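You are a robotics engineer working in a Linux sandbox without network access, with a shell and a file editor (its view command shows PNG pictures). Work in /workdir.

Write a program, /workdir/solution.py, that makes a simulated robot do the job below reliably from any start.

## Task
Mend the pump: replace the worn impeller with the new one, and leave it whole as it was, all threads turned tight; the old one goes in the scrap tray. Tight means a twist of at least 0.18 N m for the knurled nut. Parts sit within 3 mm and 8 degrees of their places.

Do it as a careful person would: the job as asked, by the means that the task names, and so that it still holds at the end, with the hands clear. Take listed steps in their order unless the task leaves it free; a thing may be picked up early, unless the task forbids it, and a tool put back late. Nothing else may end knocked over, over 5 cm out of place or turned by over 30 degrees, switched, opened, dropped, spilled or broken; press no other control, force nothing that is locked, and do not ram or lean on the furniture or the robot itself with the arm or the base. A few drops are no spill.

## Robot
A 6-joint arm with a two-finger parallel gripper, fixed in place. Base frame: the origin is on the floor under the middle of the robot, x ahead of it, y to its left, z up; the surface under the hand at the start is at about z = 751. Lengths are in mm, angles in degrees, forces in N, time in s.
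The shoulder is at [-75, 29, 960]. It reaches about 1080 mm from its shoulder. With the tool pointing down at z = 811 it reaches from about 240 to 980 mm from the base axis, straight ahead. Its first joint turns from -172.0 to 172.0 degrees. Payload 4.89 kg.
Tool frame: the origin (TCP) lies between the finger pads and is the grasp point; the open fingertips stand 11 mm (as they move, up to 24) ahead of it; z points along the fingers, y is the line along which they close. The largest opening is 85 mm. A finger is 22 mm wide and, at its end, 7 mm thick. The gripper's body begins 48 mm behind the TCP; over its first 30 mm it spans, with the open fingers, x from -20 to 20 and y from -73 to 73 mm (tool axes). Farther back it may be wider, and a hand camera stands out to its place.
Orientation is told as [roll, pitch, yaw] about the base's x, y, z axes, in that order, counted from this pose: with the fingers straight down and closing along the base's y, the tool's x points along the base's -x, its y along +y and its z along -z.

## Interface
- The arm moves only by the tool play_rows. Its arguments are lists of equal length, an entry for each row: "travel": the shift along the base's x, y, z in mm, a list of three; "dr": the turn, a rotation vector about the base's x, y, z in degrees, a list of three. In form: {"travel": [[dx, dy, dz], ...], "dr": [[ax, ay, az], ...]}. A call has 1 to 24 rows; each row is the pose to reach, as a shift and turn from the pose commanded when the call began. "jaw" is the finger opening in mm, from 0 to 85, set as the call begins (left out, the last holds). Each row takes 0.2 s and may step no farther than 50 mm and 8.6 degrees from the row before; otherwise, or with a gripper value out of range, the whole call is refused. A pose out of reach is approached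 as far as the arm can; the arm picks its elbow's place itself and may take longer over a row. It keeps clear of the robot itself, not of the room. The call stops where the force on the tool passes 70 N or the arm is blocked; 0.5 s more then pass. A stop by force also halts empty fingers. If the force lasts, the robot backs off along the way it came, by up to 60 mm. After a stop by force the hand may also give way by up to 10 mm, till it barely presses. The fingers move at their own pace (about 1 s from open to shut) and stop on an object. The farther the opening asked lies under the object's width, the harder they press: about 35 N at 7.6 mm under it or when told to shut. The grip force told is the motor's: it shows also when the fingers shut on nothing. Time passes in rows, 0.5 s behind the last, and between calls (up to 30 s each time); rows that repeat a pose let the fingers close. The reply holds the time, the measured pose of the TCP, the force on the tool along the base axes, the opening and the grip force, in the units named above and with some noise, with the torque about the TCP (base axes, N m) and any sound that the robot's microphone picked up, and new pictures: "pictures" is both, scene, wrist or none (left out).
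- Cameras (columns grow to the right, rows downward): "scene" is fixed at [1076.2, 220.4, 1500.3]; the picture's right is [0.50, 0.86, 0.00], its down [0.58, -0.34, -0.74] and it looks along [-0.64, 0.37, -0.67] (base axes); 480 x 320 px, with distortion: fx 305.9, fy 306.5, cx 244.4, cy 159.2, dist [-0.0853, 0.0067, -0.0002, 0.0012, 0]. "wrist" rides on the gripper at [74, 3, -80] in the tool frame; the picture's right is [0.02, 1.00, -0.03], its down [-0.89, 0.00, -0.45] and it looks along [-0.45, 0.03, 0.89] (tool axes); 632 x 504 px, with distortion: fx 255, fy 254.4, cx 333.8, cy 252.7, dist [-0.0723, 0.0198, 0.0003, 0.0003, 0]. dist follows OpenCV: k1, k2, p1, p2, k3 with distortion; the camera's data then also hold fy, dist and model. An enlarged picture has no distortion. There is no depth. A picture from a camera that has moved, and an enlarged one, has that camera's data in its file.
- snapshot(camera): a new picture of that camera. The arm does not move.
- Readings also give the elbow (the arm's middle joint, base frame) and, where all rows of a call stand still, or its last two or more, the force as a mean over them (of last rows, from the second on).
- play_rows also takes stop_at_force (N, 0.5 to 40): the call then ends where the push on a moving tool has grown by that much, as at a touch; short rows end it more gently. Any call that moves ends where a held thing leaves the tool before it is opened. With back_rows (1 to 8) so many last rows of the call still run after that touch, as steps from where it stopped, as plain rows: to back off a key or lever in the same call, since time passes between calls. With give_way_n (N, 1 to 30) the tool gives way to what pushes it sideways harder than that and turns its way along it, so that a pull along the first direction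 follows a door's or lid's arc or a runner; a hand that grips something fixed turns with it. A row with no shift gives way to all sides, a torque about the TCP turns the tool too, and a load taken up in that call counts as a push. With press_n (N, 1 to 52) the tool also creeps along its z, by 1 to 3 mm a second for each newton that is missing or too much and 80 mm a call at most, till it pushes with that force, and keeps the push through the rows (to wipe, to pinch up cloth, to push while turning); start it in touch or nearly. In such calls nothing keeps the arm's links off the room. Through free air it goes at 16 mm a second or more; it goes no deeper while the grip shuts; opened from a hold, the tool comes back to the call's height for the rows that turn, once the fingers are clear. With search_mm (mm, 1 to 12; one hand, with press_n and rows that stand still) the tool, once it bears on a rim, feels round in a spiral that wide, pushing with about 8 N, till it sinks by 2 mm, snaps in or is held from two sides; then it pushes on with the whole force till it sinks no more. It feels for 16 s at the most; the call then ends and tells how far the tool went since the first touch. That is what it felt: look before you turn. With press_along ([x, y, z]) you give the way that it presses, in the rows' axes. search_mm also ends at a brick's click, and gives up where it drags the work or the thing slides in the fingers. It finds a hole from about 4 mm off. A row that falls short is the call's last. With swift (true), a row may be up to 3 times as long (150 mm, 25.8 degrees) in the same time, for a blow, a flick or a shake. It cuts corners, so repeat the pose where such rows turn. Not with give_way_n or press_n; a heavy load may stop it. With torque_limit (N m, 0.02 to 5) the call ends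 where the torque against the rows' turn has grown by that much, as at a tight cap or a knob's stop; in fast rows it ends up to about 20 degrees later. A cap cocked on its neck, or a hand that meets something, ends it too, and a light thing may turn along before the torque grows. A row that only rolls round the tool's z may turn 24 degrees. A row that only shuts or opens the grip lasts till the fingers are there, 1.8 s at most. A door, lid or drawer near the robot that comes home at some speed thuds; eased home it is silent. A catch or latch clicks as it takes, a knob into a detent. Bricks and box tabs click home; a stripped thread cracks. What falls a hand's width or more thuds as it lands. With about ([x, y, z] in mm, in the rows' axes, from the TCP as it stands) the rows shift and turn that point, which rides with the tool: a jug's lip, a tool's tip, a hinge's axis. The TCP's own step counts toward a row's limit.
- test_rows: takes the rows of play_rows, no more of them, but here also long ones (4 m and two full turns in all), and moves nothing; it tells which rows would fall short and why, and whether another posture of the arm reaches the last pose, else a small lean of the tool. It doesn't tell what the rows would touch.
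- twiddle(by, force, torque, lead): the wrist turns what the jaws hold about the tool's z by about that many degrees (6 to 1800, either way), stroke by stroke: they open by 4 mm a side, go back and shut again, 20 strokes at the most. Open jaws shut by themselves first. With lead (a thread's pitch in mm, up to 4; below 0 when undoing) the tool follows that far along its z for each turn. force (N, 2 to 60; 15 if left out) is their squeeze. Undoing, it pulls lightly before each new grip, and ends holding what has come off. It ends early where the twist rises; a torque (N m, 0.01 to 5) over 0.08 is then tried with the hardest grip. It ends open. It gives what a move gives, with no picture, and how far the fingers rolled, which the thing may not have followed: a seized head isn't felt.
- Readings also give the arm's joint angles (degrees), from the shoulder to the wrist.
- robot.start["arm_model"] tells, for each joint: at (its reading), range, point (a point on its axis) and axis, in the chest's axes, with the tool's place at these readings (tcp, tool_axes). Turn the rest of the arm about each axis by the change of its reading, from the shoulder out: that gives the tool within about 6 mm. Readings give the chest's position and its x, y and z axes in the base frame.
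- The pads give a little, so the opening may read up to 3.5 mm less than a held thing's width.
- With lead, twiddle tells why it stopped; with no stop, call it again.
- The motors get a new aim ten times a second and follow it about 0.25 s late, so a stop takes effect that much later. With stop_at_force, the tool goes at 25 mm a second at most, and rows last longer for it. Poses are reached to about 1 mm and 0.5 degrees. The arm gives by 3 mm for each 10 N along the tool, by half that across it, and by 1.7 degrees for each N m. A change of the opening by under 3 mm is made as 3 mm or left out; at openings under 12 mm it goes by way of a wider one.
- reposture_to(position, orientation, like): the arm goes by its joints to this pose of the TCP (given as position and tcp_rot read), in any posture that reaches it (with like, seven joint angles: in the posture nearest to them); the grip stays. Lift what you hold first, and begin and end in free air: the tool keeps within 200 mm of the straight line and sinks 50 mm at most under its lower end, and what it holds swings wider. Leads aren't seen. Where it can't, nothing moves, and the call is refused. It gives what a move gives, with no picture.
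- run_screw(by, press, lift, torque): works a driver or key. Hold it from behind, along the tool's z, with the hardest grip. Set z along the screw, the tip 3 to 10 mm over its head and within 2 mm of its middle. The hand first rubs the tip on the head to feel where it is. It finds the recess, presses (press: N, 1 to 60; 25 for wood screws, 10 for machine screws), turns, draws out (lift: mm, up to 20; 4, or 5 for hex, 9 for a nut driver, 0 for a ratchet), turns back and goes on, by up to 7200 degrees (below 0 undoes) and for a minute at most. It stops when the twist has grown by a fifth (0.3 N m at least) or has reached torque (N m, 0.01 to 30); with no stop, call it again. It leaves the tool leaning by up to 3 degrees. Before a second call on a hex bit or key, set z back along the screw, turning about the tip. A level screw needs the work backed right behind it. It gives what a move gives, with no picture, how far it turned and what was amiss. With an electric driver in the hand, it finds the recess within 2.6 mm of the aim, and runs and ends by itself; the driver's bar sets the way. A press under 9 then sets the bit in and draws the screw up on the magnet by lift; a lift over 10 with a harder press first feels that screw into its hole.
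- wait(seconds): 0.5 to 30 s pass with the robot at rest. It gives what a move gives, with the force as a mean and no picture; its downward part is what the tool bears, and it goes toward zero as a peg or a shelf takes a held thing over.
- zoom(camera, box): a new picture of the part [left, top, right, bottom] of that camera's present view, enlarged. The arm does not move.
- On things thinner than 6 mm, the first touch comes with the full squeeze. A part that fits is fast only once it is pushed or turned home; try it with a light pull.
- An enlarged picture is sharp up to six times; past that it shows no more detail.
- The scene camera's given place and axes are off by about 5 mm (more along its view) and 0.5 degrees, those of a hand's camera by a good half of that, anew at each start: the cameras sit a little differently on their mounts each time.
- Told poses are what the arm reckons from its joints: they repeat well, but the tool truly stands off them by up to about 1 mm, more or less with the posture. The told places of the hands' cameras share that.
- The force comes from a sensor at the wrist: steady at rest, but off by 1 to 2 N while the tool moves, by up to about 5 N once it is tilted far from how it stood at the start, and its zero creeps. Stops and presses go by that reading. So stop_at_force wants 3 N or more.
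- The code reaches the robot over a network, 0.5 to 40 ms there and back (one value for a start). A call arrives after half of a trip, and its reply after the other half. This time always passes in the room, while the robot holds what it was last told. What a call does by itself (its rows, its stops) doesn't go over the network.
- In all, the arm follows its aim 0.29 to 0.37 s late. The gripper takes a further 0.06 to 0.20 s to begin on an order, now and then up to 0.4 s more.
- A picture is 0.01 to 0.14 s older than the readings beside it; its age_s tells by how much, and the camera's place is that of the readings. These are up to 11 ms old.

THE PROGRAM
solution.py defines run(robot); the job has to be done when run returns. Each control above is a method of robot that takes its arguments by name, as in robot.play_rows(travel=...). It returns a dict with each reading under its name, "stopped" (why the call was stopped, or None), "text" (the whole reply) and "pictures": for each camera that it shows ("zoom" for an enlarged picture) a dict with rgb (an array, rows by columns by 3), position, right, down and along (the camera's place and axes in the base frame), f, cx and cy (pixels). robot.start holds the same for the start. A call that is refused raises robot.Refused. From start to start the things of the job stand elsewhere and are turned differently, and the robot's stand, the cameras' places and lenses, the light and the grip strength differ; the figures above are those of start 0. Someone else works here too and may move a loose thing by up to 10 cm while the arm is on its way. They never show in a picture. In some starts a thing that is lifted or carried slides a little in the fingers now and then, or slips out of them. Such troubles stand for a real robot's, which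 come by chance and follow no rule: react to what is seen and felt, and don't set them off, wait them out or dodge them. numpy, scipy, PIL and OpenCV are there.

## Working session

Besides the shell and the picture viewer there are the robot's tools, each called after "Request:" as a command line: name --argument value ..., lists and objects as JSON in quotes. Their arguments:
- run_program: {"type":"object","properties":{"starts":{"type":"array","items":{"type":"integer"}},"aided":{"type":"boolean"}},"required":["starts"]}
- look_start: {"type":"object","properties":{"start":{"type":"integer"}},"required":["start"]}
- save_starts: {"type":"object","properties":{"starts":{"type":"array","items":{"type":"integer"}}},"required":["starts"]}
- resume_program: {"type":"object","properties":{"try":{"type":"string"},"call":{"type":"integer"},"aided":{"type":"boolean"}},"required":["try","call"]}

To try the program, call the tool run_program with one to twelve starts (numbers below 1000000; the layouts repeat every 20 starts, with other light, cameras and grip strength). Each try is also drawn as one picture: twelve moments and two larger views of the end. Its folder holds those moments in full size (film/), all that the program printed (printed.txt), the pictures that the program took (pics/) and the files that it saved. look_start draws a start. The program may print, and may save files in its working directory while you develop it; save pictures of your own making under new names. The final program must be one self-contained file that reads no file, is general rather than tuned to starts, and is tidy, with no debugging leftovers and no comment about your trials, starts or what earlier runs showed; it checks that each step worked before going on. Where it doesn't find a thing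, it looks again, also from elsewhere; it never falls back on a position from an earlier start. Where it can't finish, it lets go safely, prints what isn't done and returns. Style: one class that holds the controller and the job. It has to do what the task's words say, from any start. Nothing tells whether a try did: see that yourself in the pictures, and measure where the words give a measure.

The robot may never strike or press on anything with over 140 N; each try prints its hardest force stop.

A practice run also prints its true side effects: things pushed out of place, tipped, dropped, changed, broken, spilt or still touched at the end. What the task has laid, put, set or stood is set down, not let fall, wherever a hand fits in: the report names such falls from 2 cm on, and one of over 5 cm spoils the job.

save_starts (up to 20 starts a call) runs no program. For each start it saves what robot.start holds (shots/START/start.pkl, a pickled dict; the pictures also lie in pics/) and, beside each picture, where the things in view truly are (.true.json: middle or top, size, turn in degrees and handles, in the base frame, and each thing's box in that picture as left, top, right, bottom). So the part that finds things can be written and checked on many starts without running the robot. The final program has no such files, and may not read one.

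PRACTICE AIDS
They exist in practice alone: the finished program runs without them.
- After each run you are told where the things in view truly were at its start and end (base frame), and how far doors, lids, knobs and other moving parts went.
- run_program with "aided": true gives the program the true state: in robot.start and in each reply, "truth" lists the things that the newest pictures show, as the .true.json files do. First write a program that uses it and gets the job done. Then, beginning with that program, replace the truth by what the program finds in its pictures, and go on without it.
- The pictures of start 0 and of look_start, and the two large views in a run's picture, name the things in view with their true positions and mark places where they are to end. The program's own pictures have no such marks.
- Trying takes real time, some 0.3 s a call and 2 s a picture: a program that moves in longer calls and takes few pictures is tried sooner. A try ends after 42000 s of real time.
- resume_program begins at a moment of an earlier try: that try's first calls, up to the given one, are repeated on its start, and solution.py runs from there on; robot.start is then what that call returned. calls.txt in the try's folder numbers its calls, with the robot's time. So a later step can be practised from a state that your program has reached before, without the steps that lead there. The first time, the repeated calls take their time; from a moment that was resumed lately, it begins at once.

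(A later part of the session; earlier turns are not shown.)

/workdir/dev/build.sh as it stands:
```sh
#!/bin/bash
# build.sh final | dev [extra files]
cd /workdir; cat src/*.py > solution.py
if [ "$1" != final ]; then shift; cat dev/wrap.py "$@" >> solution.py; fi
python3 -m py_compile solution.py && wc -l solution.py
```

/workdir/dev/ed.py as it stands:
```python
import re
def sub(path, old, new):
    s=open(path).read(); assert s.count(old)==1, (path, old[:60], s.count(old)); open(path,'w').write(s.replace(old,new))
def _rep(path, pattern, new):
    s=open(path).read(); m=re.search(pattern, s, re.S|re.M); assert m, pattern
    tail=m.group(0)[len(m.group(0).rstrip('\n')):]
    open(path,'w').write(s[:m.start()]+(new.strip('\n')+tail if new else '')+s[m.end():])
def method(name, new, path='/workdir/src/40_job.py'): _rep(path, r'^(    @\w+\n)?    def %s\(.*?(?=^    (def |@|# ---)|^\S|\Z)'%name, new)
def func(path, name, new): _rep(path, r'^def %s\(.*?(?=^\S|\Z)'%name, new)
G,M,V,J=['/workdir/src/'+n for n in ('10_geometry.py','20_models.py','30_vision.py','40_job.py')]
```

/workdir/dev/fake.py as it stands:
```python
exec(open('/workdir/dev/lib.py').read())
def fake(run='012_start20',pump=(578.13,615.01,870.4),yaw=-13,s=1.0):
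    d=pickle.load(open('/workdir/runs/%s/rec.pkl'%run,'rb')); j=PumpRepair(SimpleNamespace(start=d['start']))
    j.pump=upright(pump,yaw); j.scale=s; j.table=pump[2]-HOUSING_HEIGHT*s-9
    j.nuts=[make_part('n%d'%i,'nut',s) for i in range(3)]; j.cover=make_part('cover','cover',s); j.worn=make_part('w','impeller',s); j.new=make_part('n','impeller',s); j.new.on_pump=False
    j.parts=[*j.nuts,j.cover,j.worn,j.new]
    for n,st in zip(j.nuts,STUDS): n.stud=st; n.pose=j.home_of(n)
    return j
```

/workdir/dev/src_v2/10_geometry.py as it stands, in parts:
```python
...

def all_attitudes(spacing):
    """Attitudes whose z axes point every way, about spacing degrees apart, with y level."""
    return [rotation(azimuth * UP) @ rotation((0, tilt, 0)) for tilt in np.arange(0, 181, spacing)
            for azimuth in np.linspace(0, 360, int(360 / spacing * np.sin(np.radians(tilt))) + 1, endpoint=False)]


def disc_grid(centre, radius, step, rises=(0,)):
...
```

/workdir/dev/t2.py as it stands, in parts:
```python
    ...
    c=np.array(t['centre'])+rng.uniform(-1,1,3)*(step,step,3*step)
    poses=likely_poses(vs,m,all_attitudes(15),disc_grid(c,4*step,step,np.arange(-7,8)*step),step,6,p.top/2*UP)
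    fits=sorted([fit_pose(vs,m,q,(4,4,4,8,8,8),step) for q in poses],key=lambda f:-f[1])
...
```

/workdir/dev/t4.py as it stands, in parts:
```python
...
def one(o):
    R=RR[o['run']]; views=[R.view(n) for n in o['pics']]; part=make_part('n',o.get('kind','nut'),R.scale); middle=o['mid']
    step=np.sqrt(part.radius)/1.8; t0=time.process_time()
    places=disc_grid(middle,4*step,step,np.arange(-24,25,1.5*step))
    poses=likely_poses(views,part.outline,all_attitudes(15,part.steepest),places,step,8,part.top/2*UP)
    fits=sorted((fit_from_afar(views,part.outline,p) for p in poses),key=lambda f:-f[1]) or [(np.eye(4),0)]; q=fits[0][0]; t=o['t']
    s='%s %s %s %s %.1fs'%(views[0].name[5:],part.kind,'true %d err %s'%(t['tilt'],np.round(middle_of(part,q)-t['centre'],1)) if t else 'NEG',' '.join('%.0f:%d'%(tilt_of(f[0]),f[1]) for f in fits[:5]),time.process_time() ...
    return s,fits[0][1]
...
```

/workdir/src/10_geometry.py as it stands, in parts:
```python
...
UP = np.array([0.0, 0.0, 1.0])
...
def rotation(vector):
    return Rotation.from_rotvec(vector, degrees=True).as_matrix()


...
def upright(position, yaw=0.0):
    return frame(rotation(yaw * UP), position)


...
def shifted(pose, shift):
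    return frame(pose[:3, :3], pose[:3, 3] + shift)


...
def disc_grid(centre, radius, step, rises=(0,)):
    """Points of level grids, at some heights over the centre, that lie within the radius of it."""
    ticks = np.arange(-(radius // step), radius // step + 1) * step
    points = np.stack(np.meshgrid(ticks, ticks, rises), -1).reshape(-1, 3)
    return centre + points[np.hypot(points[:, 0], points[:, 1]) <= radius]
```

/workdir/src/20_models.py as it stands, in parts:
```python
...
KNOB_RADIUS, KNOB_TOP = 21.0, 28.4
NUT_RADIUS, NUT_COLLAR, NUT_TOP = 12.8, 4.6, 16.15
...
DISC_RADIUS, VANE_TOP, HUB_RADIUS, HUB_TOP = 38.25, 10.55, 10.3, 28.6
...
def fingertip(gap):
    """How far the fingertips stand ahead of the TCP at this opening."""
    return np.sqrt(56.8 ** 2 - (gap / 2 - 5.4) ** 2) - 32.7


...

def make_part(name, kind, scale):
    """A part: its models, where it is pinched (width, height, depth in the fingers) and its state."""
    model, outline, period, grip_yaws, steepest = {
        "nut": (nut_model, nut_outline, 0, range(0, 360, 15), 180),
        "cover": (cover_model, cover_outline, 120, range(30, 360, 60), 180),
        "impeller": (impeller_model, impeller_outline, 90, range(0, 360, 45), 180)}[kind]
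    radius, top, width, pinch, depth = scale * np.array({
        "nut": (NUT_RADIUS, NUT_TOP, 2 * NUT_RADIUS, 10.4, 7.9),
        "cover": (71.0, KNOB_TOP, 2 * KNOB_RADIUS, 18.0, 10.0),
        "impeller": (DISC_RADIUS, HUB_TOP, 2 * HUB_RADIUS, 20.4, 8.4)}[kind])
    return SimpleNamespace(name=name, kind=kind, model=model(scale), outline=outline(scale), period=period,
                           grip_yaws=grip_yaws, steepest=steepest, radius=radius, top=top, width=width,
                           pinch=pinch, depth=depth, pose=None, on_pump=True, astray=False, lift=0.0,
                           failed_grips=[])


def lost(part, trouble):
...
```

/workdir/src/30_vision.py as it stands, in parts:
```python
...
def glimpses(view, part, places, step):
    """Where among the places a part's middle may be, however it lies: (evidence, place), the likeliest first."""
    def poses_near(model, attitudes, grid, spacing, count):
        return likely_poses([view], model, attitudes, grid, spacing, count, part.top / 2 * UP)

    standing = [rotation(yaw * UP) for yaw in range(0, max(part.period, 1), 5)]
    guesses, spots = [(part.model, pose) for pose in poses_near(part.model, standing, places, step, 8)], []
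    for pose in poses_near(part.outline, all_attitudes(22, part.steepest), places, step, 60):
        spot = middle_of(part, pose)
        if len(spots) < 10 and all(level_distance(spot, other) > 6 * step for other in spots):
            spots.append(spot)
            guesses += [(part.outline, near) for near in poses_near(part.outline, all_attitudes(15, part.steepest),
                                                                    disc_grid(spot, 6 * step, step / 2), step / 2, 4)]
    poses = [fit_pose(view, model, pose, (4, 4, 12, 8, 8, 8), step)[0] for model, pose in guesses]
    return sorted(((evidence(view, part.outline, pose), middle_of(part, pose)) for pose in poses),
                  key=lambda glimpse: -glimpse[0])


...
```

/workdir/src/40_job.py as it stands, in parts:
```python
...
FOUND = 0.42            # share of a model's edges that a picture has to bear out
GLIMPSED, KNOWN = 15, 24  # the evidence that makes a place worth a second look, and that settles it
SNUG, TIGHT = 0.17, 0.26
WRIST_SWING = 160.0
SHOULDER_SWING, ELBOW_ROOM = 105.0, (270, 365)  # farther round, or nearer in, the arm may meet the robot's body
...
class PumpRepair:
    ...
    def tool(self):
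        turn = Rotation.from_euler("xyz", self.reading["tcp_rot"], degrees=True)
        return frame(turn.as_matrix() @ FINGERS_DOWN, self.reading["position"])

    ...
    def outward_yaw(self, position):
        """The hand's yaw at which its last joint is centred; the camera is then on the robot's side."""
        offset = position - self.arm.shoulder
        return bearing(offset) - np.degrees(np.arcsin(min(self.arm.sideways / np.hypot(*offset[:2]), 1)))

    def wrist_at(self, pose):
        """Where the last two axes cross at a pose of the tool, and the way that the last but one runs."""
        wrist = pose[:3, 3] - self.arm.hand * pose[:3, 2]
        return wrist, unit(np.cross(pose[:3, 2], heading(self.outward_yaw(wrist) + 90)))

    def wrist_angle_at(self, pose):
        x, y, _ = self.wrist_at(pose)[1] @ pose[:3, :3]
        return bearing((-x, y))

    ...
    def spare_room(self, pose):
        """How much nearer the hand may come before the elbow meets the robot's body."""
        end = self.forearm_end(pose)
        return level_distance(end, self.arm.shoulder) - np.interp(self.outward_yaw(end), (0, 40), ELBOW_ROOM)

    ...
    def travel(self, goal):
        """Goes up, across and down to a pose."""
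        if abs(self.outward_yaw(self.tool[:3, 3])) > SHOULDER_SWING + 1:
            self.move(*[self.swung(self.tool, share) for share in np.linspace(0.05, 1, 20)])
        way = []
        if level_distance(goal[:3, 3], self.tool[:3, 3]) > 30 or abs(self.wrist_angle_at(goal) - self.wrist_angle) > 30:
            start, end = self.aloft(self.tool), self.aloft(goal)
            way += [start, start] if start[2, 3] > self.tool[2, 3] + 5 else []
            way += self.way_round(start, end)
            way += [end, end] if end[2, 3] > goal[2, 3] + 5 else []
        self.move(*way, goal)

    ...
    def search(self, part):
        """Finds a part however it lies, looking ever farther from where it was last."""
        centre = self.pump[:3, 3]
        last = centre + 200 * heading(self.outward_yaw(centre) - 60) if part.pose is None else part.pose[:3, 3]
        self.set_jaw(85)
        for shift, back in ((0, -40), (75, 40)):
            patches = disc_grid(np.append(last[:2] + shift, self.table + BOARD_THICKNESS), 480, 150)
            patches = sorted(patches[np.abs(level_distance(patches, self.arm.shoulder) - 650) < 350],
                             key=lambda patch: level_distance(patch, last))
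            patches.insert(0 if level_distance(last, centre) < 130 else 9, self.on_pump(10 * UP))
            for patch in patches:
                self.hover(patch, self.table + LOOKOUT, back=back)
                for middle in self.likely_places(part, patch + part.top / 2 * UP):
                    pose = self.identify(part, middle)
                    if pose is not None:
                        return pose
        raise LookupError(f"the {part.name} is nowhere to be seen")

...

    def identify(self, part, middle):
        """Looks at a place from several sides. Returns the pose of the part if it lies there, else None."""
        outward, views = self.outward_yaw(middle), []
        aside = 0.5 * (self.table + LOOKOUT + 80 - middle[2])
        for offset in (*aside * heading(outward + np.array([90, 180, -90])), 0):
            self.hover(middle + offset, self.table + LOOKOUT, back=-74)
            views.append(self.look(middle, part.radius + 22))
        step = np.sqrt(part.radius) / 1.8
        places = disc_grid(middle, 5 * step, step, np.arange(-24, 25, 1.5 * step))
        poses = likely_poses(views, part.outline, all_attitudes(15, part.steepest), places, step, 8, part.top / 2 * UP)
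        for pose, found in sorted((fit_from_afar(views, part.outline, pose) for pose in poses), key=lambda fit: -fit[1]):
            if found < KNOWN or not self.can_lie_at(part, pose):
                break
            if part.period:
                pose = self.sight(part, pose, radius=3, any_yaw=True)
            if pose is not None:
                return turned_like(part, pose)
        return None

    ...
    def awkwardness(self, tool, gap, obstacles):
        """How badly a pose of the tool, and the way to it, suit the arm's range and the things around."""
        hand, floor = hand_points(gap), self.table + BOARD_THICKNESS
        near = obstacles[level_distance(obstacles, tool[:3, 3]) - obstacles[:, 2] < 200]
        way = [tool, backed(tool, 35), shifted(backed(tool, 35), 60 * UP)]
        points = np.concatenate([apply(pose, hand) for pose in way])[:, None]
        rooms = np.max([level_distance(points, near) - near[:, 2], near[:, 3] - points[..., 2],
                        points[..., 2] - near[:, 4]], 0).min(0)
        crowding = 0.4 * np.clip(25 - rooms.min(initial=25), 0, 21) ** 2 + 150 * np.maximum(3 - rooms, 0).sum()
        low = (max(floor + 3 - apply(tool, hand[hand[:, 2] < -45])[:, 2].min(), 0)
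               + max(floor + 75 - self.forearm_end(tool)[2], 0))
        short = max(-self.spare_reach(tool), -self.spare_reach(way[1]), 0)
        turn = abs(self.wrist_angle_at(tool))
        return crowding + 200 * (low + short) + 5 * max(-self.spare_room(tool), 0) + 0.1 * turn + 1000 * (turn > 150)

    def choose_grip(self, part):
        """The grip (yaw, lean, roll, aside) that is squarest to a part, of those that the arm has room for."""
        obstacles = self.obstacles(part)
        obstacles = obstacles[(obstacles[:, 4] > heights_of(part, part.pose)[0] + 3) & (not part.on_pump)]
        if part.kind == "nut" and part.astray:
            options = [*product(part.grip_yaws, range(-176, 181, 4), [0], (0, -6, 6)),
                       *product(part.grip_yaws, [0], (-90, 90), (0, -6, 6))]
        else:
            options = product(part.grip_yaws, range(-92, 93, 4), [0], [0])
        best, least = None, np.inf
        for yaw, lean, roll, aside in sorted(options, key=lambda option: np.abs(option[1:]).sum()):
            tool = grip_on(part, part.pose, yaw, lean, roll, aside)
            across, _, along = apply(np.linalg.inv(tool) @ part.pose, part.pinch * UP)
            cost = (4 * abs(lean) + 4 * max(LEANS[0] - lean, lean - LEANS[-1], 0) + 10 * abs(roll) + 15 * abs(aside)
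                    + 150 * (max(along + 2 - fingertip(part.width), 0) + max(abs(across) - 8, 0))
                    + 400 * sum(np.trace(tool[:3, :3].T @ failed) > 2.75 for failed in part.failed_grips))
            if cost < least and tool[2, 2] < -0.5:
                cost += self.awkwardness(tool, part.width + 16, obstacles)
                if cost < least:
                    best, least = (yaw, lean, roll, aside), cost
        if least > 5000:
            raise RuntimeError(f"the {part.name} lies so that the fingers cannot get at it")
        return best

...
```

```bash
cd /workdir && python3 - <<'E'
exec(open('/workdir/dev/ed.py').read())
func(G,'all_attitudes','''
def all_attitudes(spacing):
    """Attitudes whose z axes point every way, about spacing degrees apart, with y level."""
    return [rotation(azimuth * UP) @ rotation((0, tilt, 0)) for tilt in range(0, 181, spacing)
            for azimuth in np.linspace(0, 360, int(360 / spacing * np.sin(np.radians(tilt))) + 1, endpoint=False)]
''')
func(M,'make_part','''
def make_part(name, kind, scale):
    """A part: its models, the evidence that proves it, where it is pinched, and its state."""
    model, outline, proof, period, grip_yaws = {
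        "nut": (nut_model, nut_outline, 35, 0, range(0, 360, 15)),
        "cover": (cover_model, cover_outline, 21, 120, range(30, 360, 60)),
        "impeller": (impeller_model, impeller_outline, 22, 90, range(0, 360, 45))}[kind]
    radius, top, width, pinch, depth = scale * np.array({
        "nut": (NUT_RADIUS, NUT_TOP, 2 * NUT_RADIUS, 10.4, 7.9),
        "cover": (71.0, KNOB_TOP, 2 * KNOB_RADIUS, 18.0, 10.0),
        "impeller": (DISC_RADIUS, HUB_TOP, 2 * HUB_RADIUS, 20.4, 8.4)}[kind])
    return SimpleNamespace(name=name, kind=kind, model=model(scale), outline=outline(scale), proof=proof,
                           period=period, grip_yaws=grip_yaws, radius=radius, top=top, width=width,
                           pinch=pinch, depth=depth, pose=None, on_pump=True, astray=False, lift=0.0,
                           failed_grips=[])
''')
sub(V,"all_attitudes(22, part.steepest)","all_attitudes(22)")
sub(V,"""            guesses += [(part.outline, near) for near in poses_near(part.outline, all_attitudes(15, part.steepest),
                                                                    disc_grid(spot, 6 * step, step / 2), step / 2, 4)]
""","""            grid = disc_grid(spot, 6 * step, step / 2)
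            guesses += [(part.outline, near) for near in poses_near(part.outline, all_attitudes(15), grid, step / 2, 4)]
""")
sub(J,"GLIMPSED, KNOWN = 15, 24  # the evidence that makes a place worth a second look, and that settles it\n","GLIMPSED = 17           # the evidence that makes a place worth a second look\n")
sub(J,"for shift, back in ((0, -40), (75, 40)):","for shift, back, proof in ((0, -40, part.proof), (75, 40, 0.8 * part.proof)):")
sub(J,"self.identify(part, middle)","self.identify(part, middle, proof)")
sub(J,"def identify(self, part, middle):","def identify(self, part, middle, proof):")
sub(J,"all_attitudes(15, part.steepest)","all_attitudes(15)")
sub(J,"found < KNOWN","found < proof")
method('swung','''
    def overswing(self, pose):
        """By how much the first joint would stand too far round at a pose."""
        yaw = self.outward_yaw(self.wrist_at(pose)[0])
        return yaw - np.clip(yaw, -SHOULDER_SWING, SHOULDER_SWING)

    def swung(self, pose, share=1.0):
        """The pose, swung round towards the robot's front by a share of what is needed."""
        return upright(self.arm.shoulder, -share * self.overswing(pose)) @ shifted(pose, -self.arm.shoulder)
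''')
sub(J,"if abs(self.outward_yaw(self.tool[:3, 3])) > SHOULDER_SWING + 1:","if abs(self.overswing(self.tool)) > 3:")
sub(J,"""        turn = abs(self.wrist_angle_at(tool))
        return crowding + 200 * (low + short) + 5 * max(-self.spare_room(tool), 0) + 0.1 * turn + 1000 * (turn > 150)
""","""        cramped = max(-self.spare_room(tool), 0) + 40 * abs(self.overswing(way[1]))
        turn = abs(self.wrist_angle_at(tool))
        return crowding + 200 * (low + short) + 5 * cramped + 0.1 * turn + 1000 * (turn > 150)
""")
sub(J,"across, _, along = apply","across, between, along = apply")
sub(J,"""                    + 150 * (max(along + 2 - fingertip(part.width), 0) + max(abs(across) - 8, 0))
""","""                    + 150 * np.maximum([along + 2 - fingertip(part.width), abs(across) - 8, 3 * abs(between) - 9], 0).sum()
""")
E
sed -i 's/all_attitudes(15,part.steepest)/all_attitudes(15)/' dev/t4.py; cat dev/t10.py | head -30; python3 dev/t10.py 2>&1 | tail -40 | cut -c1-200; dev/build.sh dev
```

```text
exec(open('/workdir/dev/replay.py').read()); exec(open('/workdir/dev/fake.py').read())
S={(o['run'][-2:],o['pics'][0]):o for o in pickle.load(open('/workdir/dev/set017.pkl','rb'))}; ims=[]
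for key in (('41',31),('41',38),('43',19),('48',24),('56',61),('47',27),('52',29),('43',85)):
    o=S[key]; R=Run(o['run']); views=[R.view(n) for n in o['pics']]; j=fake(o['run'][-11:],R.pump[:3,3],bearing(R.pump[:3,0]),R.scale); part=j.nuts[0]
    poses=likely_poses(views,part.outline,all_attitudes(15,180),disc_grid(np.array(o['t']['centre']),3,1,(-2,0,2)),1,5,part.top/2*UP)
    part.pose=max((fit_from_afar(views,part.outline,p) for p in poses),key=lambda f:f[1])[0]; part.on_pump=False; part.astray=True
    n=[n for n,l in R.events('find_tray')][0]; j.tray=red_tray(R.view(n),np.append(R.pump[:2,3],R.table+31))
    if key[0] not in ('43','48'): j.parts=[p for p in j.parts if p is part or p.kind!='nut']
    t=time.time()
    src=open('/workdir/src/40_job.py').read()
    try: g=j.choose_grip(part)
    except RuntimeError as e: print(key,e); g=(0,180,0,0)
    tool=grip_on(part,part.pose,*g); ob=j.obstacles(part); ob=ob[ob[:,4]>heights_of(part,part.pose)[0]+3]
    print(key,g,'tilt',round(180-tilt_of(tool)),'awk',round(j.awkwardness(tool,part.width+16,ob)),'reach',round(j.spare_reach(tool)),'room',round(j.spare_room(tool)),'%.1fs'%(time.time()-t))
    v=views[3]; im=draw(v,[],1.2); H=hand_points(part.width+16)
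    for p in project(v,apply(tool,H[(H[:,2]>fingertip(part.width+16)-1)])): cv2.circle(im,tuple(np.round(p).astype(int)),3,(0,255,0),-1)
    ims.append(im)
sheet(ims,4,400)
Traceback (most recent call last):
  File "/workdir/dev/t10.py", line 5, in <module>
    poses=likely_poses(views,part.outline,all_attitudes(15,180),disc_grid(np.array(o['t']['centre']),3,1,(-2,0,2)),1,5,part.top/2*UP)
                                          ~~~~~~~~~~~~~^^^^^^^^
TypeError: all_attitudes() takes 1 positional argument but 2 were given
1706 solution.py
```

```bash
cd /workdir && sed -i 's/all_attitudes(15,180)/all_attitudes(15)/' dev/t10.py; python3 dev/t10.py 2>&1 | tail -40 | cut -c1-200
```

```text
('41', 31) (150, 64, 0, -6) tilt 38 awk 522 reach 445 room 1 2.4s
('41', 38) (165, 64, 0, -6) tilt 30 awk 2226 reach 396 room 48 2.7s
('43', 19) (270, 0, 90, 6) tilt 4 awk 495 reach 79 room 336 1.2s
('48', 24) the n0 lies so that the fingers cannot get at it
('48', 24) (0, 180, 0, 0) tilt 1 awk 10382 reach -9 room 457 3.8s
('56', 61) (195, 96, 0, 0) tilt 16 awk 11 reach 535 room -2 0.7s
('47', 27) (285, 120, 0, 0) tilt 59 awk 78 reach 380 room 73 0.5s
('52', 29) (345, -132, 0, 0) tilt 48 awk 1 reach 94 room 385 0.7s
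('43', 85) (330, 180, 0, 0) tilt 1 awk 240 reach 80 room 335 2.1s
```

Request:
run_program --starts '[100,101,102,103,104,105,106,107,108,109,110,111]'

```text
start 100: the program ran to its end; ended at 1026 s after 649 calls; force stops 0; side effects: none; picture: runs/019_start100/film.png
truly, at the start (base frame, mm): new impeller middle [770.0, 536.0, 774.0], turned 128.0 degrees; intake cover middle [581.0, 623.0, 884.0], turned -13.0 degrees; knurled nut middle [592.0, 673.0, 883.0], turned 173.0 degrees; knurled nut middle [521.0, 596.0, 883.0], turned 60.0 degrees; knurled nut middle [623.0, 573.0, 883.0], turned -31.0 degrees; scrap top [392.0, 569.0, 763.0], turned 46.0 degrees; scrap tray middle [392.0, 569.0, 770.0], turned 46.0 degrees; spare sump pump middle [599.0, 617.0, 825.0], turned -13.0 degrees
truly, at the end (base frame, mm): intake cover middle [582.0, 623.0, 884.0], turned -14.0 degrees; knurled nut middle [594.0, 672.0, 882.0], turned 151.0 degrees; knurled nut middle [522.0, 598.0, 882.0], turned 63.0 degrees; knurled nut middle [623.0, 572.0, 882.0], turned -78.0 degrees; worn impeller middle [395.0, 571.0, 778.0], turned 0.0 degrees; scrap top [393.0, 569.0, 763.0], turned 46.0 degrees; spare sump pump middle [601.0, 617.0, 825.0], turned -14.0 degrees; pump work board middle [568.0, 623.0, 755.0], turned -2.0 degrees; scrap tray middle [393.0, 569.0, 770.0], turned 46.0 degrees; sump pump leaflet middle [546.0, 846.0, 884.0], turned 2.0 degrees
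take off the cover: the cover slipped out of the fingers
The pump is mended.

start 101: the program ran to its end; ended at 904 s after 578 calls; force stops 0; side effects: none; picture: runs/019_start101/film.png
truly, at the start (base frame, mm): new impeller middle [744.0, 427.0, 777.0], turned -81.0 degrees; intake cover middle [532.0, 511.0, 893.0], turned -14.0 degrees; knurled nut middle [546.0, 563.0, 893.0], turned 119.0 degrees; knurled nut middle [469.0, 484.0, 893.0], turned -166.0 degrees; knurled nut middle [576.0, 457.0, 891.0], turned -14.0 degrees; scrap top [366.0, 520.0, 765.0], turned -27.0 degrees; scrap tray middle [366.0, 520.0, 772.0], turned -27.0 degrees; sump pump leaflet middle [442.0, 746.0, 885.0], turned -4.0 degrees; spare sump pump middle [552.0, 504.0, 830.0], turned -14.0 degrees
truly, at the end (base frame, mm): intake cover middle [533.0, 512.0, 893.0], turned -15.0 degrees; knurled nut middle [546.0, 563.0, 891.0], turned 148.0 degrees; knurled nut middle [468.0, 485.0, 891.0], turned -78.0 degrees; knurled nut middle [574.0, 456.0, 891.0], turned 2.0 degrees; worn impeller middle [367.0, 523.0, 781.0], turned -10.0 degrees; scrap top [365.0, 520.0, 765.0], turned -27.0 degrees; spare sump pump middle [552.0, 504.0, 830.0], turned -15.0 degrees; pump work board middle [530.0, 519.0, 757.0], turned -4.0 degrees; scrap tray middle [365.0, 520.0, 772.0], turned -27.0 degrees; sump pump leaflet middle [442.0, 746.0, 885.0], turned -4.0 degrees
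The pump is mended.

start 102: the program ran to its end; ended at 1050 s after 657 calls; force stops 0; side effects: none; picture: runs/019_start102/film.png
truly, at the start (base frame, mm): new impeller middle [679.0, 607.0, 777.0], turned 13.0 degrees; intake cover middle [452.0, 597.0, 889.0], turned 18.0 degrees; knurled nut middle [436.0, 646.0, 888.0], turned 18.0 degrees; knurled nut middle [414.0, 542.0, 889.0], turned -69.0 degrees; knurled nut middle [515.0, 575.0, 888.0], turned 18.0 degrees; scrap top [291.0, 572.0, 767.0], turned 162.0 degrees
truly, at the end (base frame, mm): intake cover middle [451.0, 598.0, 889.0], turned 17.0 degrees; knurled nut middle [436.0, 647.0, 888.0], turned 68.0 degrees; knurled nut middle [412.0, 543.0, 888.0], turned 17.0 degrees; knurled nut middle [514.0, 574.0, 888.0], turned 56.0 degrees; worn impeller middle [293.0, 578.0, 781.0], turned 15.0 degrees; scrap top [291.0, 573.0, 767.0], turned 162.0 degrees; spare sump pump middle [471.0, 601.0, 829.0], turned 17.0 degrees; pump work board middle [474.0, 584.0, 758.0], turned 4.0 degrees; sump pump leaflet middle [439.0, 803.0, 887.0], turned 4.0 degrees; scrap tray middle [291.0, 573.0, 773.0], turned 162.0 degrees
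fit the new impeller: the new impeller is no longer where it was seen
The pump is mended.

start 103: the program ran to its end; ended at 956 s after 598 calls; force stops 0; side effects: none; picture: runs/019_start103/film.png
truly, at the start (base frame, mm): new impeller middle [688.0, 646.0, 781.0], turned 90.0 degrees; intake cover middle [501.0, 636.0, 905.0], turned 16.0 degrees; knurled nut middle [485.0, 691.0, 905.0], turned 119.0 degrees; knurled nut middle [457.0, 576.0, 905.0], turned 127.0 degrees; knurled nut middle [570.0, 610.0, 905.0], turned 151.0 degrees; scrap top [346.0, 625.0, 769.0], turned 3.0 degrees
truly, at the end (base frame, mm): intake cover middle [502.0, 638.0, 905.0], turned 17.0 degrees; knurled nut middle [485.0, 693.0, 904.0], turned 37.0 degrees; knurled nut middle [458.0, 578.0, 904.0], turned 142.0 degrees; knurled nut middle [571.0, 611.0, 904.0], turned 77.0 degrees; worn impeller middle [349.0, 629.0, 785.0], turned 15.0 degrees; scrap top [346.0, 626.0, 769.0], turned 3.0 degrees; spare sump pump middle [523.0, 642.0, 838.0], turned 16.0 degrees; pump work board middle [522.0, 636.0, 761.0], turned 6.0 degrees; sump pump leaflet middle [487.0, 856.0, 889.0], turned 3.0 degrees; scrap tray middle [346.0, 626.0, 776.0], turned 3.0 degrees
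take off nut 2: the second nut slipped out of the fingers
The pump is mended.

start 104: the program ran to its end; ended at 979 s after 637 calls; force stops 0; side effects: none; picture: runs/019_start104/film.png
truly, at the start (base frame, mm): new impeller middle [612.0, -611.0, 781.0], turned 178.0 degrees; intake cover middle [643.0, -367.0, 897.0], turned -84.0 degrees; knurled nut middle [696.0, -361.0, 896.0], turned -84.0 degrees; knurled nut middle [595.0, -317.0, 897.0], turned -129.0 degrees; knurled nut middle [607.0, -427.0, 896.0], turned -84.0 degrees; scrap top [634.0, -203.0, 770.0], turned -123.0 degrees; spare sump pump middle [643.0, -388.0, 835.0], turned -84.0 degrees; scrap tray middle [634.0, -203.0, 777.0], turned -123.0 degrees; pump work board middle [650.0, -360.0, 761.0], turned -84.0 degrees
truly, at the end (base frame, mm): intake cover middle [644.0, -370.0, 897.0], turned -85.0 degrees; knurled nut middle [696.0, -364.0, 896.0], turned 79.0 degrees; knurled nut middle [596.0, -318.0, 896.0], turned 59.0 degrees; knurled nut middle [606.0, -428.0, 896.0], turned 53.0 degrees; worn impeller middle [641.0, -205.0, 785.0], turned -45.0 degrees; spare sump pump middle [643.0, -390.0, 835.0], turned -85.0 degrees; pump work board middle [651.0, -361.0, 761.0], turned -84.0 degrees; scrap tray middle [634.0, -204.0, 777.0], turned -123.0 degrees; sump pump leaflet middle [904.0, -372.0, 889.0], turned -72.0 degrees
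put the cover back: the cover is no longer where it was seen
The pump is mended.

start 105: the program ran to its end; ended at 1021 s after 627 calls; force stops 0; side effects: none; picture: runs/019_start105/film.png
truly, at the start (base frame, mm): new impeller middle [703.0, 520.0, 769.0], turned -146.0 degrees; intake cover middle [456.0, 602.0, 885.0], turned -5.0 degrees; knurled nut middle [461.0, 655.0, 883.0], turned -5.0 degrees; knurled nut middle [398.0, 565.0, 884.0], turned -163.0 degrees; knurled nut middle [507.0, 555.0, 884.0], turned -50.0 degrees; scrap top [292.0, 586.0, 758.0], turned 171.0 degrees
truly, at the end (base frame, mm): intake cover middle [458.0, 604.0, 885.0], turned -5.0 degrees; knurled nut middle [463.0, 656.0, 883.0], turned 154.0 degrees; knurled nut middle [399.0, 567.0, 883.0], turned 22.0 degrees; knurled nut middle [508.0, 557.0, 883.0], turned -162.0 degrees; worn impeller middle [295.0, 591.0, 773.0], turned -1.0 degrees; scrap top [293.0, 587.0, 758.0], turned 171.0 degrees; spare sump pump middle [478.0, 599.0, 823.0], turned -5.0 degrees; pump work board middle [476.0, 587.0, 750.0], turned -3.0 degrees; scrap tray middle [293.0, 587.0, 765.0], turned 171.0 degrees; sump pump leaflet middle [538.0, 834.0, 878.0], turned -7.0 degrees
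screw on nut 2: the second nut is no longer where it was seen
The pump is mended.

start 106: the program ran to its end; ended at 941 s after 622 calls; force stops 0; side effects: none; picture: runs/019_start106/film.png
truly, at the start (base frame, mm): new impeller middle [656.0, -292.0, 777.0], turned -40.0 degrees; intake cover middle [620.0, -60.0, 897.0], turned -94.0 degrees; knurled nut middle [676.0, -64.0, 896.0], turned -94.0 degrees; knurled nut middle [581.0, 0.0, 897.0], turned -97.0 degrees; knurled nut middle [572.0, -114.0, 896.0], turned -94.0 degrees; scrap top [588.0, 94.0, 765.0], turned -161.0 degrees
truly, at the end (base frame, mm): intake cover middle [620.0, -60.0, 897.0], turned -95.0 degrees; knurled nut middle [675.0, -66.0, 896.0], turned 151.0 degrees; knurled nut middle [582.0, 1.0, 896.0], turned -165.0 degrees; knurled nut middle [571.0, -113.0, 896.0], turned -175.0 degrees; worn impeller middle [591.0, 97.0, 780.0], turned -90.0 degrees; scrap top [588.0, 94.0, 765.0], turned -161.0 degrees; spare sump pump middle [615.0, -82.0, 832.0], turned -95.0 degrees; pump work board middle [616.0, -78.0, 756.0], turned -85.0 degrees; scrap tray middle [588.0, 94.0, 771.0], turned -161.0 degrees; sump pump leaflet middle [869.0, -122.0, 884.0], turned -83.0 degrees
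The pump is mended.

start 107: the program ran to its end; ended at 1087 s after 684 calls; force stops 0; side effects: none; picture: runs/019_start107/film.png
truly, at the start (base frame, mm): new impeller middle [643.0, 658.0, 778.0], turned -105.0 degrees; intake cover middle [405.0, 660.0, 902.0], turned 10.0 degrees; knurled nut middle [395.0, 716.0, 902.0], turned 140.0 degrees; knurled nut middle [355.0, 605.0, 901.0], turned 10.0 degrees; knurled nut middle [471.0, 626.0, 901.0], turned -75.0 degrees; scrap top [229.0, 634.0, 766.0], turned 93.0 degrees; scrap tray middle [229.0, 634.0, 773.0], turned 93.0 degrees
truly, at the end (base frame, mm): intake cover middle [407.0, 660.0, 902.0], turned 10.0 degrees; knurled nut middle [396.0, 716.0, 901.0], turned 144.0 degrees; knurled nut middle [357.0, 605.0, 901.0], turned -117.0 degrees; knurled nut middle [473.0, 626.0, 901.0], turned -139.0 degrees; worn impeller middle [234.0, 639.0, 782.0], turned 15.0 degrees; spare sump pump middle [429.0, 662.0, 835.0], turned 10.0 degrees; pump work board middle [412.0, 663.0, 757.0], turned 4.0 degrees; sump pump leaflet middle [397.0, 877.0, 886.0], turned 0.0 degrees; scrap tray middle [229.0, 635.0, 773.0], turned 93.0 degrees
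take off nut 2: the second nut slipped out of the fingers
put the cover back: the cover is no longer where it was seen
screw on nut 3: the third nut slipped out of the fingers
The pump is mended.

start 108: the program ran to its end; ended at 966 s after 614 calls; force stops 0; side effects: none; picture: runs/019_start108/film.png
truly, at the start (base frame, mm): new impeller middle [798.0, 503.0, 776.0], turned 174.0 degrees; intake cover middle [584.0, 588.0, 895.0], turned -11.0 degrees; knurled nut middle [595.0, 642.0, 895.0], turned 124.0 degrees; knurled nut middle [520.0, 556.0, 896.0], turned 3.0 degrees; knurled nut middle [632.0, 535.0, 894.0], turned -11.0 degrees; scrap top [430.0, 575.0, 764.0], turned -94.0 degrees
truly, at the end (base frame, mm): intake cover middle [584.0, 588.0, 895.0], turned -11.0 degrees; knurled nut middle [595.0, 642.0, 894.0], turned -45.0 degrees; knurled nut middle [520.0, 557.0, 894.0], turned -176.0 degrees; knurled nut middle [631.0, 535.0, 894.0], turned 139.0 degrees; worn impeller middle [433.0, 579.0, 779.0], turned 0.0 degrees; scrap top [429.0, 575.0, 764.0], turned -95.0 degrees; spare sump pump middle [604.0, 582.0, 831.0], turned -11.0 degrees; pump work board middle [587.0, 590.0, 755.0], turned -2.0 degrees; scrap tray middle [429.0, 575.0, 770.0], turned -95.0 degrees; sump pump leaflet middle [632.0, 833.0, 883.0], turned -3.0 degrees
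The pump is mended.

start 109: the program ran to its end; ended at 971 s after 598 calls; force stops 0; side effects: none; picture: runs/019_start109/film.png
truly, at the start (base frame, mm): new impeller middle [52.0, -861.0, 771.0], turned -4.0 degrees; intake cover middle [217.0, -728.0, 889.0], turned -128.0 degrees; knurled nut middle [259.0, -761.0, 889.0], turned 170.0 degrees; knurled nut middle [217.0, -657.0, 887.0], turned -128.0 degrees; knurled nut middle [148.0, -746.0, 887.0], turned -128.0 degrees; scrap top [325.0, -567.0, 759.0], turned -33.0 degrees
truly, at the end (base frame, mm): intake cover middle [215.0, -727.0, 888.0], turned -128.0 degrees; knurled nut middle [258.0, -761.0, 887.0], turned -73.0 degrees; knurled nut middle [216.0, -657.0, 887.0], turned -102.0 degrees; knurled nut middle [147.0, -745.0, 887.0], turned -95.0 degrees; worn impeller middle [326.0, -566.0, 775.0], turned -120.0 degrees; scrap top [324.0, -567.0, 759.0], turned -33.0 degrees; spare sump pump middle [200.0, -743.0, 825.0], turned -128.0 degrees; pump work board middle [228.0, -720.0, 751.0], turned -129.0 degrees; sump pump leaflet middle [427.0, -851.0, 879.0], turned -120.0 degrees; scrap tray middle [324.0, -567.0, 766.0], turned -33.0 degrees
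The pump is mended.

start 110: the program ran to its end; ended at 997 s after 609 calls; force stops 1, the hardest at 70 N; side effects: none; picture: runs/019_start110/film.png
truly, at the start (base frame, mm): new impeller middle [608.0, 580.0, 777.0], turned -80.0 degrees; intake cover middle [377.0, 647.0, 900.0], turned -2.0 degrees; knurled nut middle [379.0, 703.0, 898.0], turned -2.0 degrees; knurled nut middle [317.0, 605.0, 898.0], turned -2.0 degrees; knurled nut middle [433.0, 600.0, 899.0], turned 69.0 degrees; scrap top [221.0, 600.0, 765.0], turned -77.0 degrees; scrap tray middle [221.0, 600.0, 772.0], turned -77.0 degrees
truly, at the end (base frame, mm): intake cover middle [372.0, 647.0, 900.0], turned -3.0 degrees; knurled nut middle [374.0, 703.0, 898.0], turned 30.0 degrees; knurled nut middle [311.0, 605.0, 898.0], turned 29.0 degrees; knurled nut middle [428.0, 600.0, 898.0], turned 158.0 degrees; worn impeller middle [223.0, 604.0, 781.0], turned 75.0 degrees; scrap top [221.0, 601.0, 765.0], turned -77.0 degrees; spare sump pump middle [393.0, 643.0, 834.0], turned -3.0 degrees; pump work board middle [388.0, 621.0, 757.0], turned 1.0 degrees; sump pump leaflet middle [410.0, 849.0, 885.0], turned 2.0 degrees; scrap tray middle [221.0, 601.0, 772.0], turned -77.0 degrees
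take off the cover: the arm was stopped (stopped in row 1: the force on the tool passed its limit at 70 N (the readings are from after the stop); the commanded pose is now the measured one)
The pump is mended.

start 111: the program ran to its end; ended at 1025 s after 662 calls; force stops 0; side effects: none; picture: runs/019_start111/film.png
truly, at the start (base frame, mm): new impeller middle [578.0, 620.0, 764.0], turned -1.0 degrees; intake cover middle [357.0, 594.0, 872.0], turned 25.0 degrees; knurled nut middle [336.0, 639.0, 872.0], turned -108.0 degrees; knurled nut middle [328.0, 537.0, 871.0], turned 25.0 degrees; knurled nut middle [420.0, 580.0, 871.0], turned 3.0 degrees; scrap top [208.0, 514.0, 754.0], turned -166.0 degrees; scrap tray middle [208.0, 514.0, 762.0], turned -166.0 degrees; spare sump pump middle [376.0, 600.0, 814.0], turned 25.0 degrees; pump work board middle [376.0, 600.0, 745.0], turned 6.0 degrees; sump pump leaflet middle [276.0, 823.0, 874.0], turned 14.0 degrees
truly, at the end (base frame, mm): intake cover middle [358.0, 593.0, 872.0], turned 24.0 degrees; knurled nut middle [338.0, 639.0, 871.0], turned -32.0 degrees; knurled nut middle [327.0, 537.0, 871.0], turned -4.0 degrees; knurled nut middle [421.0, 579.0, 871.0], turned 113.0 degrees; worn impeller middle [211.0, 517.0, 768.0], turned 10.0 degrees; scrap top [208.0, 514.0, 754.0], turned -167.0 degrees; spare sump pump middle [377.0, 599.0, 814.0], turned 24.0 degrees; pump work board middle [376.0, 600.0, 745.0], turned 6.0 degrees; scrap tray middle [208.0, 514.0, 762.0], turned -167.0 degrees; sump pump leaflet middle [276.0, 823.0, 874.0], turned 14.0 degrees
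screw on nut 1: the first nut slipped out of the fingers
The pump is mended.
```

```bash
cd /workdir && n=$(grep -n "passed its limit" runs/019_start110/log.txt | head -1 | cut -d: -f1); sed -n "$((n-24)),$((n+32))p" runs/019_start110/log.txt | sed -E 's/ +/ /g' | cut -c1-260
```

```text
> free_spot cover
 c244 t 417.2 16 [-224.7 163.2 221.7] [-0.6 0. 20.5] -> [331.8, 547.2, 1036.4] [0.0, -0.3, 50.7] j 0.2 F [-0.2, 0.9, 0.7] Tz 0.01 gap 42.9 0.0 
 c245 t 418.1 1 [0. 0. 0.] [0. 0. 0.] -> [331.4, 547.2, 1036.4] [-0.1, -0.3, 50.7] j 0.3 F [-0.3, 0.6, 0.3] Tz 0.01 gap 42.9 0.1 
 c246 snapshot pic 29 
< free_spot [420.13 424.38 752.23]
> sight_pump
 c247 t 419.9 5 [ 65.9 117. -60.5] [-0.2 0.3 2. ] -> [397.8, 664.2, 974.9] [-0.2, 0.1, 52.8] j 0.0 F [-0.5, 0.1, 0.2] Tz 0.02 gap 42.9 0.0 
 c248 t 420.8 1 [0. 0. 0.] [0. 0. 0.] -> [397.9, 664.1, 975.2] [-0.2, -0.1, 52.8] j 0.0 F [-0.3, -0.1, 0.5] Tz 0.02 gap 42.9 0.1 
 c249 zoom pic 30 [132, 16, 533, 336]
 fit pic 30 n 228 [375.91 636.42 883.99] yaw -2.1 tilt 0.0 share 0.72 0.0s
< sight_pump [375.91 636.42 883.99] yaw -2.1 tilt 0.0 lifts [7. 7. 7.]
> pick_up cover
> grasp cover
> choose_grip cover
< choose_grip (30, 0, 0, 0)
 c250 t 422.3 1 [0. 0. 0.] [0. 0. 0.] {'jaw': 63.129378633275614} -> [397.9, 664.1, 975.2] [-0.2, -0.1, 52.8] j 0.0 F [-0.5, -0.1, 0.2] Tz 0.01 gap 64.1 0.0 
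 c251 t 424.2 6 [-22. -27.7 -26.1] [ 0.1 0.2 -24.9] -> [375.5, 636.6, 949.0] [0.1, -0.1, 27.9] j 24.9 F [-0.5, -0.1, 0.3] Tz 0.03 gap 64.1 0.1 
> sight cover 8
 c252 t 425.1 1 [0. 0. 0.] [0. 0. 0.] -> [375.4, 636.6, 949.2] [0.2, -0.1, 27.9] j 24.8 F [-0.3, 0.2, 0.3] Tz 0.03 gap 64.1 0.1 
 c253 zoom pic 31 [119, 90, 537, 423]
 fit pic 31 n 216 [376.08 636.55 883.91] yaw -2.0 tilt 0.3 share 0.71 0.0s
< sight cover [376.08 636.55 883.91] yaw -2.0 tilt 0.3 
 c254 t 426.1 1 [ 0.7 -0.1 -8.3] [-0.2 -0. 0.1] -> [376.4, 636.5, 941.2] [-0.1, 0.3, 27.9] j 24.8 F [-0.7, -0.3, -0.5] Tz 0.02 gap 64.1 0.1 
 c255 t 428.2 7 [ -0.3 0. -27.2] [ 0.2 -0.2 0.1] {'stop_at_force': 5} -> [376.3, 636.5, 913.9] [0.2, -0.1, 27.9] j 24.8 F [-0.1, 0.3, 0.6] Tz 0.03 gap 64.1 0.1 
 c256 t 430.1 1 [0. 0. 0.] [0. 0. 0.] {'jaw': 0} -> [377.2, 637.0, 915.9] [-0.5, -1.0, 28.5] j 24.5 F [-6.9, 1.7, 0.7] Tz 0.45 gap 46.1 31.0 stops so far: 1, the hardest at 70 N | stopped in row 1: the force on the tool passed its limit at 70 N (the readings a
! grasp the arm was stopped (stopped in row 1: the force on the tool passed its limit at 70 N (the readings are from after the stop); the commanded pose is now the measured one)
! pick_up the arm was stopped (stopped in row 1: the force on the tool passed its limit at 70 N (the readings are from after the stop); the commanded pose is now the measured one)
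> back_off
 c257 t 431.8 1 [0. 0. 0.] [0. 0. 0.] {'jaw': 60.1} -> [377.4, 637.2, 916.0] [-0.5, -1.0, 28.6] j 24.4 F [-0.6, 0.0, 0.2] Tz 0.01 gap 60.0 0.1 stops so far: 1, the hardest at 70 N
 c258 t 433.5 5 [ 0. 0. 49.9] [0. 0. 0.] -> [380.0, 636.2, 965.5] [-0.5, -1.0, 28.1] j 24.7 F [0.2, -0.4, -1.2] Tz 0.01 gap 60.0 0.1 stops so far: 1, the hardest at 70 N
> free_spot cover
 c259 t 435.0 4 [-48.6 -89.3 70.4] [-0.3 1.1 22.8] -> [331.6, 547.0, 1036.2] [0.2, -0.2, 50.7] j 0.1 F [0.1, -0.1, -0.9] Tz 0.01 gap 60.0 0.2 stops so far: 1, the hardest at 70 N
 c260 t 435.9 1 [0. 0. 0.] [0. 0. 0.] -> [331.8, 547.0, 1036.0] [0.1, -0.1, 50.7] j 0.1 F [-0.1, -0.1, -0.8] Tz 0.0 gap 60.0 0.0 stops so far: 1, the hardest at 70 N
 c261 snapshot pic 32 
< free_spot [419.91 424.42 752.23]
> sight_pump
 c262 t 437.8 5 [ 65.3 117.3 -60.1] [-0.1 -0. 2. ] -> [396.8, 664.6, 975.4] [0.0, 0.1, 52.6] j 0.1 F [0.1, 0.2, 0.4] Tz 0.02 gap 60.0 0.0 stops so far: 1, the hardest at 70 N
 c263 t 438.7 1 [0. 0. 0.] [0. 0. 0.] -> [397.2, 664.6, 975.8] [0.1, -0.1, 52.6] j 0.1 F [0.0, 0.2, 0.2] Tz 0.01 gap 60.0 0.1 stops so far: 1, the hardest at 70 N
 c264 zoom pic 33 [131, 16, 530, 335]
 fit pic 33 n 228 [371.36 633.98 883.99] yaw -2.1 tilt 0.0 share 0.67 0.0s
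< sight_pump [371.36 633.98 883.99] yaw -2.1 tilt 0.0 lifts [7. 7. 7.]
> pick_up cover
> grasp cover
> choose_grip cover
< choose_grip (30, 0, 0, 0)
 c265 t 440.4 1 [0. 0. 0.] [0. 0. 0.] {'jaw': 63.129378633275614} -> [397.2, 664.6, 975.8] [0.1, -0.1, 52.6] j 0.1 F [-0.2, 0.2, 0.2] Tz 0.01 gap 64.1 0.0 stops so far: 1, the hardest at 70 N
 c266 t 442.3 6 [-25.8 -30.6 -26.7] [ -0.1 0. -24.7] -> [371.2, 633.5, 949.1] [0.0, 0.0, 28.2] j 24.7 F [0.1, 0.3, -0.3] Tz 0.01 gap 64.1 0.0 stops so far: 1, the hardest at 70 N
> sight cover 8
 c267 t 443.2 1 [0. 0. 0.] [0. 0. 0.] -> [371.2, 633.5, 949.1] [0.0, 0.0, 28.2] j 24.6 F [0.6, 0.5, 0.0] Tz 0.01 gap 64.1 0.0 stops so far: 1, the hardest at 70 N
 c268 zoom pic 34 [120, 90, 539, 424]
 fit pic 34 n 216 [371.31 634.15 883.97] yaw -2.1 tilt 0.3 share 0.72 0.0s
< sight cover [371.31 634.15 883.97] yaw -2.1 tilt 0.3 
 c269 t 444.2 1 [ 0.1 0.6 -8.1] [ 0. 0. -0.3] -> [371.7, 634.6, 940.9] [0.0, 0.0, 27.7] j 25.2 F [-0.4, 0.0, 0.2] Tz 0.02 gap 64.1 0.1 stops so far: 1, the hardest at 70 N
 c270 t 446.1 6 [ -0.4 -0.5 -26.8] [0. 0. 0.2] {'stop_at_force': 5} -> [371.2, 633.8, 914.6] [0.0, 0.0, 27.7] j 25.2 F [0.5, 0.3, 0.3] Tz 0.02 gap 64.1 0.1 stops so far: 1, the hardest at 70 N
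 c271 t 448.3 1 [0. 0. 0.] [0. 0. 0.] {'jaw': 0} -> [371.2, 633.8, 914.7] [0.0, 0.0, 27.7] j 25.2 F [-0.1, 0.1, 0.5] Tz 0.01 gap 46.1 37.9 stops so far: 1, the hardest at 70 N
 c272 t 451.4 12 [ 0. 0. 28.7] [0. 0. 0.] {'stop_at_force': 12} -> [371.2, 633.8, 943.4] [0.0, 0.0, 27.7] j 25.2 F [0.0, 0.2, -0.8] Tz -0.01 gap 46.1 38.5 stops so far: 1, the hardest at 70 N
> set_down 752.2280257540995
```

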